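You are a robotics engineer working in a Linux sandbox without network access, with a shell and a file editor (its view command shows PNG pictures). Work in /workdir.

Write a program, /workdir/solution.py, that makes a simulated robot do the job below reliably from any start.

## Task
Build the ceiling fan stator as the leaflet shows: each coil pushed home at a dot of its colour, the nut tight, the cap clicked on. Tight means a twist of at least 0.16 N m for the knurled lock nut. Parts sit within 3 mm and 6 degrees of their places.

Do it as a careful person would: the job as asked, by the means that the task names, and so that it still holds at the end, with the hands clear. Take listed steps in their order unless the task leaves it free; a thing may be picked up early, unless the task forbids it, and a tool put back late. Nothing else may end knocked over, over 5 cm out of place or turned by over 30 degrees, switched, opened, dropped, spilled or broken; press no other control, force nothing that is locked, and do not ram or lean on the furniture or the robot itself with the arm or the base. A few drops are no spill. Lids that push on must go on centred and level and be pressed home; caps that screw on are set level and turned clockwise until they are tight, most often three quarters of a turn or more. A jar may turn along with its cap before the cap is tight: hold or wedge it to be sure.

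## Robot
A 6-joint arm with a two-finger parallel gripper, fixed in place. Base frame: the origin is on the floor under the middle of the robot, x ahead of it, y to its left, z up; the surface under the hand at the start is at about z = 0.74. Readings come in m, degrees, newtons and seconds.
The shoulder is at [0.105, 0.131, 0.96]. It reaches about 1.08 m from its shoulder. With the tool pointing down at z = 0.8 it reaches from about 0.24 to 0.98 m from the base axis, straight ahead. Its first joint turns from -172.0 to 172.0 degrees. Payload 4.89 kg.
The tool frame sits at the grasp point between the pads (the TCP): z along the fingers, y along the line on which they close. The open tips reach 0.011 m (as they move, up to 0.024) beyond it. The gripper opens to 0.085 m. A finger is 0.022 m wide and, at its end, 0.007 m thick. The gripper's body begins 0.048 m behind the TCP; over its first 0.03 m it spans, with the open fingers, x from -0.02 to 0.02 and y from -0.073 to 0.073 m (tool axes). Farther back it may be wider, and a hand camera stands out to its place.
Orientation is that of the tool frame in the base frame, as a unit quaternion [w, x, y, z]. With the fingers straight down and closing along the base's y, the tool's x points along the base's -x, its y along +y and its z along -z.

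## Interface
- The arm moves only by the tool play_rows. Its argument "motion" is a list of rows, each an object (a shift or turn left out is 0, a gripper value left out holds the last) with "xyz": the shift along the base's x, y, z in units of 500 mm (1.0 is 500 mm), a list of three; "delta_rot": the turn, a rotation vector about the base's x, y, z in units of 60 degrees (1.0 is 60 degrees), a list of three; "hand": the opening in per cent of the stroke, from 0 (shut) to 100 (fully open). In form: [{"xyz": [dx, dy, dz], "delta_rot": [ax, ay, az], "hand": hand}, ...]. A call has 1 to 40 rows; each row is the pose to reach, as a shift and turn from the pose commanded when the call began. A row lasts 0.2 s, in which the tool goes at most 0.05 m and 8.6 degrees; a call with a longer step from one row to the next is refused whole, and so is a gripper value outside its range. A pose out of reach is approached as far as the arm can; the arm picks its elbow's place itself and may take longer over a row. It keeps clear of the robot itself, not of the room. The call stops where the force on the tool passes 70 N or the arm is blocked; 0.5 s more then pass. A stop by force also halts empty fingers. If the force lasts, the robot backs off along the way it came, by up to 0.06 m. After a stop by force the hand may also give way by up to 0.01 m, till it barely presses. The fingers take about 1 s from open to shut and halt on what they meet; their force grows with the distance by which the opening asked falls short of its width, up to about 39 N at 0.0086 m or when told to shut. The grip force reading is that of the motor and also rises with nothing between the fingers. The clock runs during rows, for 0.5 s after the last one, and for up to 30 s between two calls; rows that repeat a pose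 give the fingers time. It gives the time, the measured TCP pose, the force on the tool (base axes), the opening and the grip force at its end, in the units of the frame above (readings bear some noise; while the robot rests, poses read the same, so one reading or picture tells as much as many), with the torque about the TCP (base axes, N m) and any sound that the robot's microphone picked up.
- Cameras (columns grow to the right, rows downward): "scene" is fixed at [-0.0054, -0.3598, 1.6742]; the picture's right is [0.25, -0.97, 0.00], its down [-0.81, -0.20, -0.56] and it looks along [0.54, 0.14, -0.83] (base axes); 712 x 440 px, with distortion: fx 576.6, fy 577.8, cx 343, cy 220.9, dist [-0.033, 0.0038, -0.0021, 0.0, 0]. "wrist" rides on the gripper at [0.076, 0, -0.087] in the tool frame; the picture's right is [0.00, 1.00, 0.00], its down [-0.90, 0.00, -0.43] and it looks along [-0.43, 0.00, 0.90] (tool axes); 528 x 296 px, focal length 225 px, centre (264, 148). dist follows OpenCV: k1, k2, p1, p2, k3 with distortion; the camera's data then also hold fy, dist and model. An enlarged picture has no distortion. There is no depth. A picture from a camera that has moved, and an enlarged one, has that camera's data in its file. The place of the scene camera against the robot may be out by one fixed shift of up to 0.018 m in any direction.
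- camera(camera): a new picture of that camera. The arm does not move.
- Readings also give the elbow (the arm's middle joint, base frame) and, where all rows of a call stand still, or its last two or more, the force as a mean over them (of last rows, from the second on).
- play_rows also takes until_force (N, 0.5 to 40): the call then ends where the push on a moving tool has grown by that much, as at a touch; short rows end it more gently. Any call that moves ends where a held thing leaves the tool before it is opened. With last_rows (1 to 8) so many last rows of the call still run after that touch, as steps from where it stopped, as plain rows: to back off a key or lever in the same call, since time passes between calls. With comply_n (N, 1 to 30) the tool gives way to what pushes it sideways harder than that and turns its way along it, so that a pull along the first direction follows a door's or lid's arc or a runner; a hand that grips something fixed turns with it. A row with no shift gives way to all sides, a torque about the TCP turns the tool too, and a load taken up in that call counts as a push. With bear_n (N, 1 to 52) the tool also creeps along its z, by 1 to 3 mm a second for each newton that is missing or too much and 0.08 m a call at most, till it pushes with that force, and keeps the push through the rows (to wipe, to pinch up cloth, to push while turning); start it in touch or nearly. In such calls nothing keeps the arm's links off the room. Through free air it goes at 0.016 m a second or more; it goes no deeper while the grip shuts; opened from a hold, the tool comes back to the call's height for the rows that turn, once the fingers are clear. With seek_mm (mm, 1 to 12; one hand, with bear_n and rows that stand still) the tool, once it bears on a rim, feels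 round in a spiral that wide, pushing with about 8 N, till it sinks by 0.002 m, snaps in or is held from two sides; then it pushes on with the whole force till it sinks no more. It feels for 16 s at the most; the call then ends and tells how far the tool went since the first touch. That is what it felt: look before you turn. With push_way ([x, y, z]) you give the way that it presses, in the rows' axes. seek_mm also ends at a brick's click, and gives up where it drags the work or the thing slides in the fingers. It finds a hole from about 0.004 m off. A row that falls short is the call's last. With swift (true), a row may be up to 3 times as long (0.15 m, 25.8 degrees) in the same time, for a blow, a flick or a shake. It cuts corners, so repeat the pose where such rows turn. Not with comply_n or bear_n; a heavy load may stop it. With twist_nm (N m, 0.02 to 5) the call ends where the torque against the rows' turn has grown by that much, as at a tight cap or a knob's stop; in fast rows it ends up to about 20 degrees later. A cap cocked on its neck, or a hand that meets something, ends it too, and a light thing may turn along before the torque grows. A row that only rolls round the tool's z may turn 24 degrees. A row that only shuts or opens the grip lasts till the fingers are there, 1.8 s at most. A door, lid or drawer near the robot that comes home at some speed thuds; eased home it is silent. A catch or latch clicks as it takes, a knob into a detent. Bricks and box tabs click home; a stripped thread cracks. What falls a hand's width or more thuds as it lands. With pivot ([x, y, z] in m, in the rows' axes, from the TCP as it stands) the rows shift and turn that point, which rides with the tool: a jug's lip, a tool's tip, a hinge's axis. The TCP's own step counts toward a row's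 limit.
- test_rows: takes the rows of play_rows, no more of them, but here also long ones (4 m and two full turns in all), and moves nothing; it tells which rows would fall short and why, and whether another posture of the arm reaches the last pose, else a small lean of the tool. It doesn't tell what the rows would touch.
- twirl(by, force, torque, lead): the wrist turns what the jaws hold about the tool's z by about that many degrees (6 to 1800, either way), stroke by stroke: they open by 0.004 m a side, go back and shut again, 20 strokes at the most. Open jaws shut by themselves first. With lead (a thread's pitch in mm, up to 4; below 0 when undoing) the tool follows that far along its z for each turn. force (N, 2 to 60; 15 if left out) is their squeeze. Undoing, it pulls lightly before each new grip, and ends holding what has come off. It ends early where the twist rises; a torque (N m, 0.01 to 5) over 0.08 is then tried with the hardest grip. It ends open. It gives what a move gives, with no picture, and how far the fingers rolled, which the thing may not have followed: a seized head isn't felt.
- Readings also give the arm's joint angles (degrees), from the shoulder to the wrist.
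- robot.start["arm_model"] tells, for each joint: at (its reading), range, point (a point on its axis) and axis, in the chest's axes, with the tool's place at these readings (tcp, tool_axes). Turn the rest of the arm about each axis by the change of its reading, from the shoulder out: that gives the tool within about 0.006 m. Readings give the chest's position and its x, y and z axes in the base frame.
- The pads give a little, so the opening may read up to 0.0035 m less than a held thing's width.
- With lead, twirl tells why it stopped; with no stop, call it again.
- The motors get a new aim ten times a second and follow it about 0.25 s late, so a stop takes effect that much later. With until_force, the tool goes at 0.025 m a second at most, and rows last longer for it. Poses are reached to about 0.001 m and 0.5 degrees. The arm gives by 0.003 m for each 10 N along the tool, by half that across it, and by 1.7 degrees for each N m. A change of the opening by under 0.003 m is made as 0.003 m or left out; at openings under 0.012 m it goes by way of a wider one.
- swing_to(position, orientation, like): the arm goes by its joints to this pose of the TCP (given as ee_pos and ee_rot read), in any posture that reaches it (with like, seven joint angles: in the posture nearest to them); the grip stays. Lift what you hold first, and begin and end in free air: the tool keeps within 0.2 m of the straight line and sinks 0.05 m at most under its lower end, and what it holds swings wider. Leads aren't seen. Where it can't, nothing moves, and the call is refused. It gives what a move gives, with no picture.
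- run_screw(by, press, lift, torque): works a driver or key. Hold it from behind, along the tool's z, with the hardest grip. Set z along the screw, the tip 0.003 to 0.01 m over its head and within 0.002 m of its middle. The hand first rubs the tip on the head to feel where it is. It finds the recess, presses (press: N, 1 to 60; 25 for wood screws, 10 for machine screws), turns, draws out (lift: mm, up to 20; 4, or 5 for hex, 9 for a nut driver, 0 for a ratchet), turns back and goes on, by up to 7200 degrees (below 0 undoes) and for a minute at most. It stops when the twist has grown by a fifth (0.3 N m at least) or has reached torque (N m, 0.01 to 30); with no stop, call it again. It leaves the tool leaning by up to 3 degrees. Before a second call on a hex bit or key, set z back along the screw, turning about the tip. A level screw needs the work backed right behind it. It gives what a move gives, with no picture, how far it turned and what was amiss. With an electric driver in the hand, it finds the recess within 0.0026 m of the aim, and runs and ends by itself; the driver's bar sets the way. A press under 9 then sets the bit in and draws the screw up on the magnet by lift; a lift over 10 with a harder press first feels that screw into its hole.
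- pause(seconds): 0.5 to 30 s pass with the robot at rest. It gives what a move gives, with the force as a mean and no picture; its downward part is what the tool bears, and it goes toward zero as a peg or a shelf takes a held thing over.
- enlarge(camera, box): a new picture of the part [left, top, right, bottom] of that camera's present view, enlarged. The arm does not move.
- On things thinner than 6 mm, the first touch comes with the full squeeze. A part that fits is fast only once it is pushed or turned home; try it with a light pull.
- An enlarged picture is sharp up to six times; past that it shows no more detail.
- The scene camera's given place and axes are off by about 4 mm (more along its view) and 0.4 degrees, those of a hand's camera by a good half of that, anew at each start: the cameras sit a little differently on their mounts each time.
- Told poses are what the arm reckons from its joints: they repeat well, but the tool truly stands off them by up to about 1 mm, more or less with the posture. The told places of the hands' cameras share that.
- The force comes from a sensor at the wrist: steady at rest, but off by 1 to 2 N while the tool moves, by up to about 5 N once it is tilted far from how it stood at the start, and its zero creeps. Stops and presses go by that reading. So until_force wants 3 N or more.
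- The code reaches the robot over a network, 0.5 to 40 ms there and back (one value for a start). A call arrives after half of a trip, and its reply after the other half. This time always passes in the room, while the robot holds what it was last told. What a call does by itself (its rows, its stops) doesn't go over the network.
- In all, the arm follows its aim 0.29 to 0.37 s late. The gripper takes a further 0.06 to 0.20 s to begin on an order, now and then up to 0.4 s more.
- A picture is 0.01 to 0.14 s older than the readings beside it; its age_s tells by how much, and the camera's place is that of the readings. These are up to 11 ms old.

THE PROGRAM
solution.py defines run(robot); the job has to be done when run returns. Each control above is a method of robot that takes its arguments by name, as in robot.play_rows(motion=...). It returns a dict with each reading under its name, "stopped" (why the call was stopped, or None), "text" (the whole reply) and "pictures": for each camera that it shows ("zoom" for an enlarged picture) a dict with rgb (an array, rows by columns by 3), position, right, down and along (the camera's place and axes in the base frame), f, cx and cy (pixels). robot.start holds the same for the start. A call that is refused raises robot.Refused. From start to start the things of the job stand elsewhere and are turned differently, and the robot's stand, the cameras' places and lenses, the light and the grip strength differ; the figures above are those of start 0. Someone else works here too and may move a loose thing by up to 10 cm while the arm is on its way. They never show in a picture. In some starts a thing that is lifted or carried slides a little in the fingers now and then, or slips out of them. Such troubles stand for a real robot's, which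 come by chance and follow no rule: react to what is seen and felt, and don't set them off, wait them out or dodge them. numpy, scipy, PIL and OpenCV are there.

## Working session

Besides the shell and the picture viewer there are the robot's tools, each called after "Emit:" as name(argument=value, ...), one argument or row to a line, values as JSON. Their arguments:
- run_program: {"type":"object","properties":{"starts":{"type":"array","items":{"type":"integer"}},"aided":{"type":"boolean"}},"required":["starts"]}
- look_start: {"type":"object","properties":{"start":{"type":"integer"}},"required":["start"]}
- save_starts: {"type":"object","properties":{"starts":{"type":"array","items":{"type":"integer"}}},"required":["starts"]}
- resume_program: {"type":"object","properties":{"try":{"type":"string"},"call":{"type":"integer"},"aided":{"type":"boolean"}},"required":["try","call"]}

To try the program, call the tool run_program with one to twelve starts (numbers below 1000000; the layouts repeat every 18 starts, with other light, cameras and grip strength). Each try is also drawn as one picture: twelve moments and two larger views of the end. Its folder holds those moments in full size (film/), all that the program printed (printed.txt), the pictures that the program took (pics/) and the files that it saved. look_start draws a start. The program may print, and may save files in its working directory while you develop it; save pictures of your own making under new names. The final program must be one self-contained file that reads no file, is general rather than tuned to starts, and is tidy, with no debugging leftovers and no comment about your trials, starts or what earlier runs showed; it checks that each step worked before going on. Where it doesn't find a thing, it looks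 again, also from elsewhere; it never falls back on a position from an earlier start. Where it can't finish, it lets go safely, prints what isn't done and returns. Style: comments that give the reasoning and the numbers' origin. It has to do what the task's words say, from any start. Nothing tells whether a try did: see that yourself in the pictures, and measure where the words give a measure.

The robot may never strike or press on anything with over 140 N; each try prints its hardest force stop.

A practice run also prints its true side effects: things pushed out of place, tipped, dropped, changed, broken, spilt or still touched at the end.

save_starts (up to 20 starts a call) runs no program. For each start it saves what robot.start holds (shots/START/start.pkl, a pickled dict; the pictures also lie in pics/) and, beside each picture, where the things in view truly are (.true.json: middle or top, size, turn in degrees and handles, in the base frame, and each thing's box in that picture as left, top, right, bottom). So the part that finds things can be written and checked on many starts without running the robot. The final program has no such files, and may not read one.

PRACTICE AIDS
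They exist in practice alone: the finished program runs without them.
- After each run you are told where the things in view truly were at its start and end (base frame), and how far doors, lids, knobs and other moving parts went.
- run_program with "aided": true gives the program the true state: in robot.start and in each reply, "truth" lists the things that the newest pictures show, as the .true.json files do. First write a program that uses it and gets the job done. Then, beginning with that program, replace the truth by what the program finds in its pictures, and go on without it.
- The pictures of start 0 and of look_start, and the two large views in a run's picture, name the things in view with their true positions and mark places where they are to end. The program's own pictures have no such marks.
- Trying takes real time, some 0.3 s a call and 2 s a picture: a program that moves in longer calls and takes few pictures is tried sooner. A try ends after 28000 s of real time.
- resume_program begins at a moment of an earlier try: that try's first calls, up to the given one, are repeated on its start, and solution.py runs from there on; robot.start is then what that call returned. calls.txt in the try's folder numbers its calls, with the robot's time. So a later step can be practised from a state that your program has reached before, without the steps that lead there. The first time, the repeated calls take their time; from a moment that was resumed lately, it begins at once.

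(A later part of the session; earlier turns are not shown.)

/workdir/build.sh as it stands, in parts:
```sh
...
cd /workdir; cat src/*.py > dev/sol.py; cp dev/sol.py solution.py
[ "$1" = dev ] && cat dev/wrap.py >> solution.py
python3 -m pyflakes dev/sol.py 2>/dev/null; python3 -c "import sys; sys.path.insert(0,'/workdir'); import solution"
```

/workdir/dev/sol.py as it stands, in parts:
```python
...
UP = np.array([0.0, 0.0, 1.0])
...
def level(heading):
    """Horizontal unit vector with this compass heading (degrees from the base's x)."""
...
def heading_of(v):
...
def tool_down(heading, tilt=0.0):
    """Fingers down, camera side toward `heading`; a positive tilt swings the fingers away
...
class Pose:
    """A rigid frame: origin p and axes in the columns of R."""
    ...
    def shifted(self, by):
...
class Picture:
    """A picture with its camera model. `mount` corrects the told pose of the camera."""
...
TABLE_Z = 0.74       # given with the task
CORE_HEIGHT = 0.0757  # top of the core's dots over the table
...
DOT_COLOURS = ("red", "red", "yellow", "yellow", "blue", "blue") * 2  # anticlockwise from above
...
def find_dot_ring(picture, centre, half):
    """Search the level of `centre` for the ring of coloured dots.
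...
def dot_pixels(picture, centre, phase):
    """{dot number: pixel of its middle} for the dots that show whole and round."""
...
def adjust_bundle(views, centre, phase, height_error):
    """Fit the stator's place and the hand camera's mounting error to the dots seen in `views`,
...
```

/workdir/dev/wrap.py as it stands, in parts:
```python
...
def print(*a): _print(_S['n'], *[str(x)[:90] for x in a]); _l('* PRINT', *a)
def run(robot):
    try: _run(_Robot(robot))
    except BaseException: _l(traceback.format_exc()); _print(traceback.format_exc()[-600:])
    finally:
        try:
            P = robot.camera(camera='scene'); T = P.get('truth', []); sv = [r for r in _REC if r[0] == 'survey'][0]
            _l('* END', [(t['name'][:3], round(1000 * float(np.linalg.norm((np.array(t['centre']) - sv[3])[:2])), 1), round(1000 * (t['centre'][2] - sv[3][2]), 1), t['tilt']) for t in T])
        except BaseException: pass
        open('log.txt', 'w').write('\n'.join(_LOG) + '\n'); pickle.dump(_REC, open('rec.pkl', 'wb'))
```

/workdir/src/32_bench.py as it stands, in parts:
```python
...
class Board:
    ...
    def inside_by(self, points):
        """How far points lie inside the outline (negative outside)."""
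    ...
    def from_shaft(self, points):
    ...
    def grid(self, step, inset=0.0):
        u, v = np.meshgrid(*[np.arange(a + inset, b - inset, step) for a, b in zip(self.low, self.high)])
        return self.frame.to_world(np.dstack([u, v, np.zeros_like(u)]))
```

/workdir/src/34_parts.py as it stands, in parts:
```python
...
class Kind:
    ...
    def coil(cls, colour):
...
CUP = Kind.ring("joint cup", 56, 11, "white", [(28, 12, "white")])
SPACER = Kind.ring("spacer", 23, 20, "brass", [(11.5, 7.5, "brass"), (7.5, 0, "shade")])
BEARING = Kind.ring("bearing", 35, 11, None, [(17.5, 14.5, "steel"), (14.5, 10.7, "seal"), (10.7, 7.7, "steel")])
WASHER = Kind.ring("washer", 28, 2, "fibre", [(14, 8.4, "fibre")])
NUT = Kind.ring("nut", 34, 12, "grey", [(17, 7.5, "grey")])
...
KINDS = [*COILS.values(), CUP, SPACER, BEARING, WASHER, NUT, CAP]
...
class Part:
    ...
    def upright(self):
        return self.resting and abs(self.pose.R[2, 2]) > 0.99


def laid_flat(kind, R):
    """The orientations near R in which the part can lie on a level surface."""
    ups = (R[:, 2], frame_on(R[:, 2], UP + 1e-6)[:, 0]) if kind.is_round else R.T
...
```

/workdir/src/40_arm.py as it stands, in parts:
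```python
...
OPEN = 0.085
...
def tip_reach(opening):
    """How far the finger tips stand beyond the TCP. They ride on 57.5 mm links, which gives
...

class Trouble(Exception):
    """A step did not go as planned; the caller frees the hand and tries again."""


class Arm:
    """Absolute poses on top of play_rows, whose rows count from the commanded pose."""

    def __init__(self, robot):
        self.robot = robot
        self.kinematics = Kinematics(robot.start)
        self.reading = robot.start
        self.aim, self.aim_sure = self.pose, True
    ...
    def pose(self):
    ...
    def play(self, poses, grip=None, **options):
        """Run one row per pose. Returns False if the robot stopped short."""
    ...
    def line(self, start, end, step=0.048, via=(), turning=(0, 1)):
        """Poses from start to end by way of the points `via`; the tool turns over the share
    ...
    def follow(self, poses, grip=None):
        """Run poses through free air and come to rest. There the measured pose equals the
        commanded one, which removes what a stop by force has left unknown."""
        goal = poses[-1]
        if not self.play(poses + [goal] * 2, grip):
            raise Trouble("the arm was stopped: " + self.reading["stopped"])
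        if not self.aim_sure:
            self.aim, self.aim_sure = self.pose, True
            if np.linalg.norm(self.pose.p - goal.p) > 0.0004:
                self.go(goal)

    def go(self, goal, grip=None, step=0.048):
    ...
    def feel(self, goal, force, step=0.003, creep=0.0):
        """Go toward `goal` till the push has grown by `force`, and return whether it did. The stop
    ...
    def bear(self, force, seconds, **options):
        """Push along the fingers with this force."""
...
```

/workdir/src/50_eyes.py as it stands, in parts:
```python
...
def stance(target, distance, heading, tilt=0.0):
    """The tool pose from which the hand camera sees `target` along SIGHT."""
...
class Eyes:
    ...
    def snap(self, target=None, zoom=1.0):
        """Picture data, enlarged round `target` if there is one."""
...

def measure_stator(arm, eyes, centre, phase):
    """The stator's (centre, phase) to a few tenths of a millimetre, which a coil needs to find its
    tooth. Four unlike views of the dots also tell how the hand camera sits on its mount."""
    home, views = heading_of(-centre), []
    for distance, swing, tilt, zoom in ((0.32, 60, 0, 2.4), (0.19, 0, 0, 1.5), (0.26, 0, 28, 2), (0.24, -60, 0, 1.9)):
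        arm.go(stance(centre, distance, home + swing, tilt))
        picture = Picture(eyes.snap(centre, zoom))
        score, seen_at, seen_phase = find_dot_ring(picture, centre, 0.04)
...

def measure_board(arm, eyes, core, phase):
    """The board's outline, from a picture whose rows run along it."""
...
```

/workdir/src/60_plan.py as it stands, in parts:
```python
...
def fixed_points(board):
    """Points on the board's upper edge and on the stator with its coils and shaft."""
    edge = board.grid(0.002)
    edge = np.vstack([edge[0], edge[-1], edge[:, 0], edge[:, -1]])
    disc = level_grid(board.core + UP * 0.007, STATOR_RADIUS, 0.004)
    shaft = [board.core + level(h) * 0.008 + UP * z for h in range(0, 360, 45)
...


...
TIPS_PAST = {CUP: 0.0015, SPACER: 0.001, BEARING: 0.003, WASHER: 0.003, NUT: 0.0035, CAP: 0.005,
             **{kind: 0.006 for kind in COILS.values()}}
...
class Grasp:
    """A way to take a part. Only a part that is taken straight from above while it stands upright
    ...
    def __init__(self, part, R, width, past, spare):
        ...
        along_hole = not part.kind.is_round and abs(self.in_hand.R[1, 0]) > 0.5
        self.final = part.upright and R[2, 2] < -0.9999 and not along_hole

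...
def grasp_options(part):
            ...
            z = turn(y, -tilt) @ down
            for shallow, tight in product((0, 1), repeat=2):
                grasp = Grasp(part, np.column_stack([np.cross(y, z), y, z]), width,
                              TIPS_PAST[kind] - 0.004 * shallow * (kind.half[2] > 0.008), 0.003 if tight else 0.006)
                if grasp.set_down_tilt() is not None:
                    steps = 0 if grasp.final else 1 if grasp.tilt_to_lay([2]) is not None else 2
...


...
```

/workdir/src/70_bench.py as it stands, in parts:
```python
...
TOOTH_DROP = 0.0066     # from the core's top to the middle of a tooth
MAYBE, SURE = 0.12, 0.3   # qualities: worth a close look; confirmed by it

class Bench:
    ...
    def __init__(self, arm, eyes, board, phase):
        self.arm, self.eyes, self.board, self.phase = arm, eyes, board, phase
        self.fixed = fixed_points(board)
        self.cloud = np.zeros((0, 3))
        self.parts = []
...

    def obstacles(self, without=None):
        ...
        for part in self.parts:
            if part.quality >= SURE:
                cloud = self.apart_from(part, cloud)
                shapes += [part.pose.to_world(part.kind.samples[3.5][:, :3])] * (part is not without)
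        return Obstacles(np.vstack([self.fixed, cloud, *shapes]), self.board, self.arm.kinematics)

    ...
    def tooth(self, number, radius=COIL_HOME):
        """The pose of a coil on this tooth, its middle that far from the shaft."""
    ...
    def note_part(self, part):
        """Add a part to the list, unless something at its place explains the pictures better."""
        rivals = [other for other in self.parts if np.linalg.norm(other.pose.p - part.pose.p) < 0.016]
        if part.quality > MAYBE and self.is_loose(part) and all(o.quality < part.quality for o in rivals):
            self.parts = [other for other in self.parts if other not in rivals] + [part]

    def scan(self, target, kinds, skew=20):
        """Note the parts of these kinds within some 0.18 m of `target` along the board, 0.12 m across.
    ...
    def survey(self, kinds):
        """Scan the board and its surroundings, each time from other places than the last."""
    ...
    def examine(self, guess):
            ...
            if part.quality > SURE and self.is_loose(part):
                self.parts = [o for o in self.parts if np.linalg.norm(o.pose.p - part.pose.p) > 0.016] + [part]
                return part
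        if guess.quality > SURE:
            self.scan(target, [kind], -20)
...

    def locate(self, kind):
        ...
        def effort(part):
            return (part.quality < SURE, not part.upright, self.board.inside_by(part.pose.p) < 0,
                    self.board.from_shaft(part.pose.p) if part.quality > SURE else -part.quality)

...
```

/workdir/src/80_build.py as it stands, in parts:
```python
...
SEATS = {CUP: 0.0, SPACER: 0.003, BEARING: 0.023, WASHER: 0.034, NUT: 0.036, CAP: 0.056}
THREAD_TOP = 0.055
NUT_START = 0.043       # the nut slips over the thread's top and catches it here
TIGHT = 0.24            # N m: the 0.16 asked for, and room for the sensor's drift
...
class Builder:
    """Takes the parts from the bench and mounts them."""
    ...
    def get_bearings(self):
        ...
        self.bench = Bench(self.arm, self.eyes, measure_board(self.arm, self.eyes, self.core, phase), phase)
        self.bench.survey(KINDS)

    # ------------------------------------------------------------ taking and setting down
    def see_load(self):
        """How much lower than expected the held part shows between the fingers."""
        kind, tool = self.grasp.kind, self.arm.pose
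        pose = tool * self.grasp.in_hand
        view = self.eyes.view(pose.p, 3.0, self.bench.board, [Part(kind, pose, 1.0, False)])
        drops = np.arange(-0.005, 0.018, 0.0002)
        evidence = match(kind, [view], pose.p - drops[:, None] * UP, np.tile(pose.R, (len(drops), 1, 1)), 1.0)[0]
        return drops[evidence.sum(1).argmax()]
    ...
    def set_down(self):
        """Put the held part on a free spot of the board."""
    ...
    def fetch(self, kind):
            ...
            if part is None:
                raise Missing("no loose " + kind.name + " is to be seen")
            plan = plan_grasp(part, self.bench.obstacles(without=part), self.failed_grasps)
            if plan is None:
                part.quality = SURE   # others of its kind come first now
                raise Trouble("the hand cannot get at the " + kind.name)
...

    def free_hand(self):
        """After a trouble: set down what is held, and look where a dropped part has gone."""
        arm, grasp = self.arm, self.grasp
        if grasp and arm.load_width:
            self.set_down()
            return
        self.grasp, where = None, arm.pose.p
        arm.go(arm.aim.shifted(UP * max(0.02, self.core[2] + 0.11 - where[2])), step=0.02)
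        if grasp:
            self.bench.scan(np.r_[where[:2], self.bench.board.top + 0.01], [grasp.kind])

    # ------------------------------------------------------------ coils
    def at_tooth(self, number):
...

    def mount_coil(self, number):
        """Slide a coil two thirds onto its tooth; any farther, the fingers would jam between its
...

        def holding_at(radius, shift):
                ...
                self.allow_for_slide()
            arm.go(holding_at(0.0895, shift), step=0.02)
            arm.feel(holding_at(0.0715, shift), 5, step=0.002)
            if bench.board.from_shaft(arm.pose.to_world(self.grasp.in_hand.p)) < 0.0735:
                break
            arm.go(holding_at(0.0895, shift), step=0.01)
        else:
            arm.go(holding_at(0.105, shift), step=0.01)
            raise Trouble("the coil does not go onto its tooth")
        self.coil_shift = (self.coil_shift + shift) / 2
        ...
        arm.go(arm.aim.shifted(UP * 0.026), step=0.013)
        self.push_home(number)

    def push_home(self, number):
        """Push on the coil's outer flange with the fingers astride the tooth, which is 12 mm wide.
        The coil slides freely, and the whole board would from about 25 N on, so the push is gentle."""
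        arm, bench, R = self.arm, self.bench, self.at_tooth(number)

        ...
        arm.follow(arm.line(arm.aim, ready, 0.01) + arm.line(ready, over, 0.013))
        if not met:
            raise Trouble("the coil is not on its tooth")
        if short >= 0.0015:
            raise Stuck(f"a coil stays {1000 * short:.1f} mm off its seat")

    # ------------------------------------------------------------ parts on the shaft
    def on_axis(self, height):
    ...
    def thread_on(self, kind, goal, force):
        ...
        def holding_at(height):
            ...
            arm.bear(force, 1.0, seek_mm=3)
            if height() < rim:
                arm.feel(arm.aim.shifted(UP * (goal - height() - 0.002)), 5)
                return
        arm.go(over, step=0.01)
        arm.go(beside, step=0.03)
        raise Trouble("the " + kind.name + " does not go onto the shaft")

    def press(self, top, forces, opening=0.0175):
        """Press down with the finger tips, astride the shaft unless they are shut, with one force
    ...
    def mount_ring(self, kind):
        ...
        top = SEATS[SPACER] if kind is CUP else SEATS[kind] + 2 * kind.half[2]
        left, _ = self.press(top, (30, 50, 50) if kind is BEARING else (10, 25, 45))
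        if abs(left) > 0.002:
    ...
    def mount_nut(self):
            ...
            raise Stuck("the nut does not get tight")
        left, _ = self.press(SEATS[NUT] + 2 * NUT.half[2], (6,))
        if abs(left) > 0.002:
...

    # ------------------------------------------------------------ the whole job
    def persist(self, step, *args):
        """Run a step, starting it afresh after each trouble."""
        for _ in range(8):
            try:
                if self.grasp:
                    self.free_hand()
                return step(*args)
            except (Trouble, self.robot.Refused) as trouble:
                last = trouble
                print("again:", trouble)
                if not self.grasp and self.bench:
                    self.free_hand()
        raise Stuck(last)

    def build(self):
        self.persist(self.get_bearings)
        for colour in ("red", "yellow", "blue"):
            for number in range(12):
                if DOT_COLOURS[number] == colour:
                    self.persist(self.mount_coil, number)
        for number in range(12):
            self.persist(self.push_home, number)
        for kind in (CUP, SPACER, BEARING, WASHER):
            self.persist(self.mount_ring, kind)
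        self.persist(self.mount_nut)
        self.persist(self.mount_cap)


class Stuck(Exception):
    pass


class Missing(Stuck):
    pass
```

```bash
cd /workdir && python3 - <<'E'
p='src/40_arm.py'; s=open(p).read()
s=s.replace('''class Trouble(Exception):
    """A step did not go as planned; the caller frees the hand and tries again."""
''','''class Trouble(Exception):
    """A step did not go as planned; the hand is freed and the step tried again."""


class Misfit(Trouble):
    """A part did not go where it belongs; the stator is measured anew before the next try."""


class Stuck(Exception):
    """Trying again would not help."""
''')
s=s.replace('''        if not self.play(poses + [goal] * 2, grip):
            raise Trouble("the arm was stopped: " + self.reading["stopped"])
''','''        if not self.play(poses + [goal] * 2, grip):
            # Empty fingers that slide off something count as losing it, which does no harm.
            if self.load_width or "held thing" not in self.reading["stopped"]:
                raise Trouble("the arm was " + self.reading["stopped"])
            self.go(goal, step=0.02)
''')
open(p,'w').write(s)

p='src/50_eyes.py'; s=open(p).read()
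a=s.index('def measure_stator'); b=s.index('def measure_board')
s=s[:a]+'''def view_dots(arm, eyes, centre, phase):
    """Four unlike views of the dots, which fix both the stator's place and how the hand camera sits
    on its mount. Returns the views and a better (centre, phase)."""
    home, views = heading_of(-centre), []
    for distance, swing, tilt, zoom in ((0.32, 60, 0, 2.4), (0.19, 0, 0, 1.5), (0.26, 0, 28, 2), (0.24, -60, 0, 1.9)):
        arm.go(stance(centre, distance, home + swing, tilt), grip=OPEN)
        picture = Picture(eyes.snap(centre, zoom))
        score, seen_at, seen_phase = find_dot_ring(picture, centre, 0.11)
        # The colours repeat after half a turn; the numbering must not jump between views.
        seen_phase += 180 * round((phase - seen_phase) / 180)
        dots = dot_pixels(picture, seen_at, seen_phase) if score > 0.5 else {}
        if len(dots) >= 5:
            centre, phase = seen_at, seen_phase
            views.append((picture, dots))
    if len(views) < 3:
        raise Trouble("the stator's dots do not show")
    centre, phase, _, rms = adjust_bundle(views, centre, phase, 0.01)
    if rms > 1.0:
        raise Trouble("the views of the stator disagree")
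    return views, centre, phase


def feel_core_height(arm, centre, phase):
    """Pictures give the height only to a millimetre, so the shut fingers touch a bare tooth."""
    heading = phase + 30 * round((heading_of(-centre) - phase) / 30)
    on_tooth = Pose(centre + level(heading) * 0.066 + UP * tip_reach(0), tool_down(heading))
    arm.go(on_tooth.shifted(UP * 0.09), grip=0)
    arm.go(on_tooth.shifted(UP * 0.005))
    if not arm.feel(on_tooth.shifted(-UP * 0.005), 4, step=0.001):
        raise Trouble("there is no tooth where the pictures show one")
    arm.bear(5, 1.2)
    height = arm.pose.p[2] - tip_reach(0)
    arm.go(on_tooth.shifted(UP * 0.09))
    return height


def measure_stator(arm, eyes, centre, phase, height=None):
    """The stator's (centre, phase) to a few tenths of a millimetre, which a coil needs to find its tooth."""
    views, centre, phase = view_dots(arm, eyes, centre, phase)
    centre[2] = height or feel_core_height(arm, centre, phase)
    centre, phase, eyes.mount, _ = adjust_bundle(views, centre, phase, 0.00005)
    return centre, phase


'''+s[b:]
open(p,'w').write(s)

p='src/60_plan.py'; s=open(p).read()
s=s.replace('''    edge = np.vstack([edge[0], edge[-1], edge[:, 0], edge[:, -1]])
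''','''    edge = np.vstack([edge[0], edge[-1], edge[:, 0], edge[:, -1]] * 3)   # thrice, so as not to pass for strays
''')
s=s.replace('''            for shallow, tight in product((0, 1), repeat=2):
                grasp = Grasp(part, np.column_stack([np.cross(y, z), y, z]), width,
                              TIPS_PAST[kind] - 0.004 * shallow * (kind.half[2] > 0.008), 0.003 if tight else 0.006)
''','''            # A shallow grip and a narrow opening are for tight spots, such as beside the board's edge.
            for shallow, tight in product(range(3 if TIPS_PAST[kind] >= 0.005 else 1), (0, 1)):
                grasp = Grasp(part, np.column_stack([np.cross(y, z), y, z]), width,
                              TIPS_PAST[kind] - 0.004 * shallow, 0.003 if tight else 0.006)
''')
s=s.replace('''        self.final = part.upright and R[2, 2] < -0.9999 and not along_hole''','''        self.final = part.upright and R[2, 2] < -0.9999 and past > 0 and not along_hole''')
open(p,'w').write(s)

p='src/32_bench.py'; s=open(p).read()
s=s.replace('''        u, v = np.meshgrid(*[np.arange(a + inset, b - inset, step) for a, b in zip(self.low, self.high)])''',
'''        u, v = np.meshgrid(*[np.linspace(a + inset, b - inset, int((b - a) / step)) for a, b in zip(self.low, self.high)])''')
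open(p,'w').write(s)

p='src/70_bench.py'; s=open(p).read()
s=s.replace('''MAYBE, SURE = 0.12, 0.3   # qualities: worth a close look; confirmed by it''','''MAYBE, LIKELY, SURE = 0.12, 0.3, 0.4   # qualities: worth a close look; worth avoiding; fit to be taken''')
s=s.replace('''        self.arm, self.eyes, self.board, self.phase = arm, eyes, board, phase
        self.fixed = fixed_points(board)
''','''        self.arm, self.eyes, self.board, self.phase = arm, eyes, board, phase
''')
s=s.replace("np.vstack([self.fixed, cloud","np.vstack([fixed_points(self.board), cloud")
s=s.replace("if part.quality >= SURE:","if part.quality >= LIKELY:")
s=s.replace('''        rivals = [other for other in self.parts if np.linalg.norm(other.pose.p - part.pose.p) < 0.016]
''','''        rivals = [other for other in self.parts if other.overlaps(part)]
''')
s=s.replace('''                self.parts = [o for o in self.parts if np.linalg.norm(o.pose.p - part.pose.p) > 0.016] + [part]''','''                self.parts = [other for other in self.parts if not other.overlaps(part)] + [part]''')
s=s.replace("        if guess.quality > SURE:","        if guess.quality > LIKELY:")
s=s.replace('''            return (part.quality < SURE, not part.upright, self.board.inside_by(part.pose.p) < 0,
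                    self.board.from_shaft(part.pose.p) if part.quality > SURE else -part.quality)''','''            if part.quality < LIKELY or kind.is_round:
                return 2 - part.quality
            return 0.5 * (not part.upright or self.board.inside_by(part.pose.p) < 0) + self.board.from_shaft(part.pose.p)''')
open(p,'w').write(s)
p='src/34_parts.py'; s=open(p).read()
s=s.replace('''        return self.resting and abs(self.pose.R[2, 2]) > 0.99
''','''        return self.resting and abs(self.pose.R[2, 2]) > 0.99

    def overlaps(self, other):
        return np.linalg.norm((self.pose.p - other.pose.p)[:2]) < 0.72 * (self.kind.half[0] + other.kind.half[0])
''')
open(p,'w').write(s)

p='src/80_build.py'; s=open(p).read()
s=s.replace('''        self.bench.survey(KINDS)

''','''        self.bench.survey(KINDS)

    def renew_bearings(self):
        """The board lies loose on the table and may have been shifted."""
        bench = self.bench
        self.core, bench.phase = measure_stator(self.arm, self.eyes, self.core, bench.phase, self.core[2])
        bench.board = measure_board(self.arm, self.eyes, self.core, bench.phase)
        self.coil_shift = np.zeros(2)

''')
s=s.replace('raise Missing(','raise Stuck(').replace("part.quality = SURE   # others of its kind come first now","part.quality = LIKELY - 0.01   # others of its kind come first now")
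a=s.index('    def free_hand'); b=s.index('    # ------------------------------------------------------------ coils')
s=s[:a]+'''    def free_hand(self):
        """Set down what is held and rise; if a part has dropped, look where it has gone."""
        arm = self.arm
        if self.grasp and arm.load_width:
            self.set_down()
        dropped, self.grasp, where = self.grasp, None, arm.pose.p
        arm.go(arm.aim.shifted(UP * max(0.0, TABLE_Z + CORE_HEIGHT + 0.12 - where[2])), step=0.02)
        if dropped:
            self.bench.scan(np.r_[where[:2], self.bench.board.top + 0.01], [dropped.kind])

'''+s[b:]
s=s.replace('''            arm.feel(holding_at(0.0715, shift), 5, step=0.002)
''','''            # The hole's chamfer takes up to 8 N to pull the arm into line.
            if not arm.feel(holding_at(0.081, shift), 9, step=0.001):
                arm.feel(holding_at(0.0715, shift), 9, step=0.002)
''')
s=s.replace("arm.go(holding_at(0.0895, shift), step=0.02)","arm.go(holding_at(0.0885, shift), step=0.02)").replace("arm.go(holding_at(0.0895, shift), step=0.01)","arm.go(holding_at(0.0885, shift), step=0.01)")
s=s.replace('raise Trouble("the coil does not go onto','raise Misfit("the coil does not go onto')
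s=s.replace('raise Trouble("the " + kind.name + " does not go onto','raise Misfit("the " + kind.name + " does not go onto')
s=s.replace('''            if height() < rim:
                arm.feel(arm.aim.shifted(UP * (goal - height() - 0.002)), 5)
                return
''','''            if height() < rim:
                arm.feel(arm.aim.shifted(UP * (goal - height() - 0.002)), 5)
                return
            if kind is BEARING and height() < THREAD_TOP + 0.001:
                return   # its press fit begins here
''')
s=s.replace("def press(self, top, forces, opening=0.0175):","def press(self, top, forces, opening):")
s=s.replace("(30, 50, 50) if kind is BEARING else (10, 25, 45))","(30, 50, 50) if kind is BEARING else (10, 25, 45), STRADDLE[kind])")
s=s.replace("self.press(SEATS[NUT] + 2 * NUT.half[2], (6,))","self.press(SEATS[NUT] + 2 * NUT.half[2], (6,), STRADDLE[NUT])")
s=s.replace('''NUT_START =''','''# Openings at which the finger tips pass the 15 mm shaft and still land on the part.
STRADDLE = {CUP: 0.021, SPACER: 0.019, BEARING: 0.024, WASHER: 0.021, NUT: 0.024}
NUT_START =''')
a=s.index('    # ------------------------------------------------------------ the whole job')
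s=s[:a]+'''    # ------------------------------------------------------------ the whole job
    def steps(self):
        """The leaflet's steps as (name, method, arguments...)."""
        steps = [("finding the stator", self.get_bearings)]
        for colour in ("red", "yellow", "blue"):
            steps += [(f"{colour} coil on tooth {n + 1}", self.mount_coil, n) for n in range(12) if DOT_COLOURS[n] == colour]
        steps.append(("pushing all coils home", self.reseat_coils))
        steps += [(kind.name, self.mount_ring, kind) for kind in (CUP, SPACER, BEARING, WASHER)]
        return steps + [("nut", self.mount_nut), ("cap", self.mount_cap)]

    def persist(self, step, *args):
        """Run a step, starting it afresh after each trouble."""
        trouble = None
        for _ in range(10):
            try:
                if trouble:
                    self.free_hand()
                if isinstance(trouble, Misfit):
                    self.renew_bearings()
                return step(*args)
            except (Trouble, self.robot.Refused) as error:
                trouble = error
                print("Trying again:", trouble)
        raise Stuck(trouble)

    def clear_off(self):
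        """Leave the hand empty, open and well above the work."""
        for _ in range(3):
            try:
                self.free_hand()
                self.arm.go(self.arm.aim.shifted(UP * 0.08), grip=OPEN)
                return
            except (Trouble, self.robot.Refused) as error:
                print("While clearing off:", error)


'''
s=s.replace('''    # ------------------------------------------------------------ parts on the shaft''','''    def reseat_coils(self):
        """Nothing but friction holds a coil, and mounting its neighbours may have shifted it."""
        for number in range(12):
            if not self.push_home(number):
                self.mount_coil(number)

    # ------------------------------------------------------------ parts on the shaft''')
s=s.replace('''        self.push_home(number)

    def push_home''','''        if not self.push_home(number):
            raise Trouble("the coil did not stay on its tooth")

    def push_home''')
s=s.replace('''        if not met:
            raise Trouble("the coil is not on its tooth")
        if short >= 0.0015:
            raise Stuck(f"a coil stays {1000 * short:.1f} mm off its seat")
''','''        if short >= 0.0015:
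            raise Stuck(f"a coil stays {1000 * short:.1f} mm off its seat")
        return met
''')
s=s.replace('''from about 25 N on, so the push is gentle."""''','''from about 25 N on, so the push is gentle.
        Returns whether there was a coil."""''')
open(p,'w').write(s)
open('src/90_run.py','w').write('''def run(robot):
    builder = Builder(robot)
    steps = builder.steps()
    try:
        while steps:
            builder.persist(*steps[0][1:])
            steps.pop(0)
        print("The stator is built.")
    except Stuck as reason:
        print(f"Gave up: {reason}. Not done: " + ", ".join(step[0] for step in steps))
    builder.clear_off()
''')
p='dev/wrap.py'; s=open(p).read()
s=s.replace("round(1000 * (t['centre'][2] - sv[3][2]), 1)","round(1000 * float(t['centre'][2] - sv[3][2]), 1)")
open(p,'w').write(s)
E
./build.sh dev; sed -n '/def thread_on/,/def mount_ring/p' src/80_build.py
```

```text
    def thread_on(self, kind, goal, force):
        """Bring a part over the shaft and lower it till its underside is at `goal` or it meets
        `force`. If it lands on the shaft's top or on the thread's shoulder, it feels its way in."""
        arm, bench = self.arm, self.bench
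        self.fetch(kind)
        foot = self.grasp.in_hand.p + (0, 0, kind.half[2])

        def holding_at(height):
            axis = self.on_axis(height)
            return axis.shifted(-axis.R @ foot)

        def height():
            return arm.pose.to_world(foot)[2] - self.core[2]

        over = holding_at(SHAFT_HEIGHT + 0.013)   # clear of the shaft even if the part slides down in the fingers
        beside = over.shifted(unit((arm.aim.p - self.core) * (1, 1, 0)) * (STATOR_RADIUS + 0.045))
        bench.travel(beside.shifted(-UP * 0.06), load=self.grasp)
        arm.follow(arm.line(arm.aim, beside, 0.02) + arm.line(beside, over, 0.03))
        rim = (THREAD_TOP if kind is not CAP else SHAFT_HEIGHT - 0.004) - 0.003
        for _ in range(3):
            if not arm.feel(holding_at(goal - force / 3000), force) or height() < rim:
                return
            arm.go(holding_at(height() + 0.001), step=0.002)
            arm.bear(force, 1.0, seek_mm=3)
            if height() < rim:
                arm.feel(arm.aim.shifted(UP * (goal - height() - 0.002)), 5)
                return
            if kind is BEARING and height() < THREAD_TOP + 0.001:
                return   # its press fit begins here
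        arm.go(over, step=0.01)
        arm.go(beside, step=0.03)
        raise Misfit("the " + kind.name + " does not go onto the shaft")

    def press(self, top, forces, opening):
        """Press down with the finger tips, astride the shaft unless they are shut, with one force
        after the other till the tips get down to `top`. Returns how far they stay over it, and
        whether something clicked."""
        arm, tips = self.arm, tip_reach(opening)
        clear = self.on_axis(SHAFT_HEIGHT + 0.012 + tips)
        arm.go(clear, step=0.02)
        arm.set_grip(opening)
        arm.feel(self.on_axis(top + tips - 0.003), 4, step=0.004)
        clicked = False
        for force in forces:
            arm.bear(force, 3.0)
            clicked |= arm.heard("snap", "click")
            left = arm.pose.p[2] - tips - self.core[2] - top
            if left < 0.001:
                break
        arm.go(clear.shifted(UP * 0.015), step=0.02)
        return left, clicked

    def mount_ring(self, kind):
```

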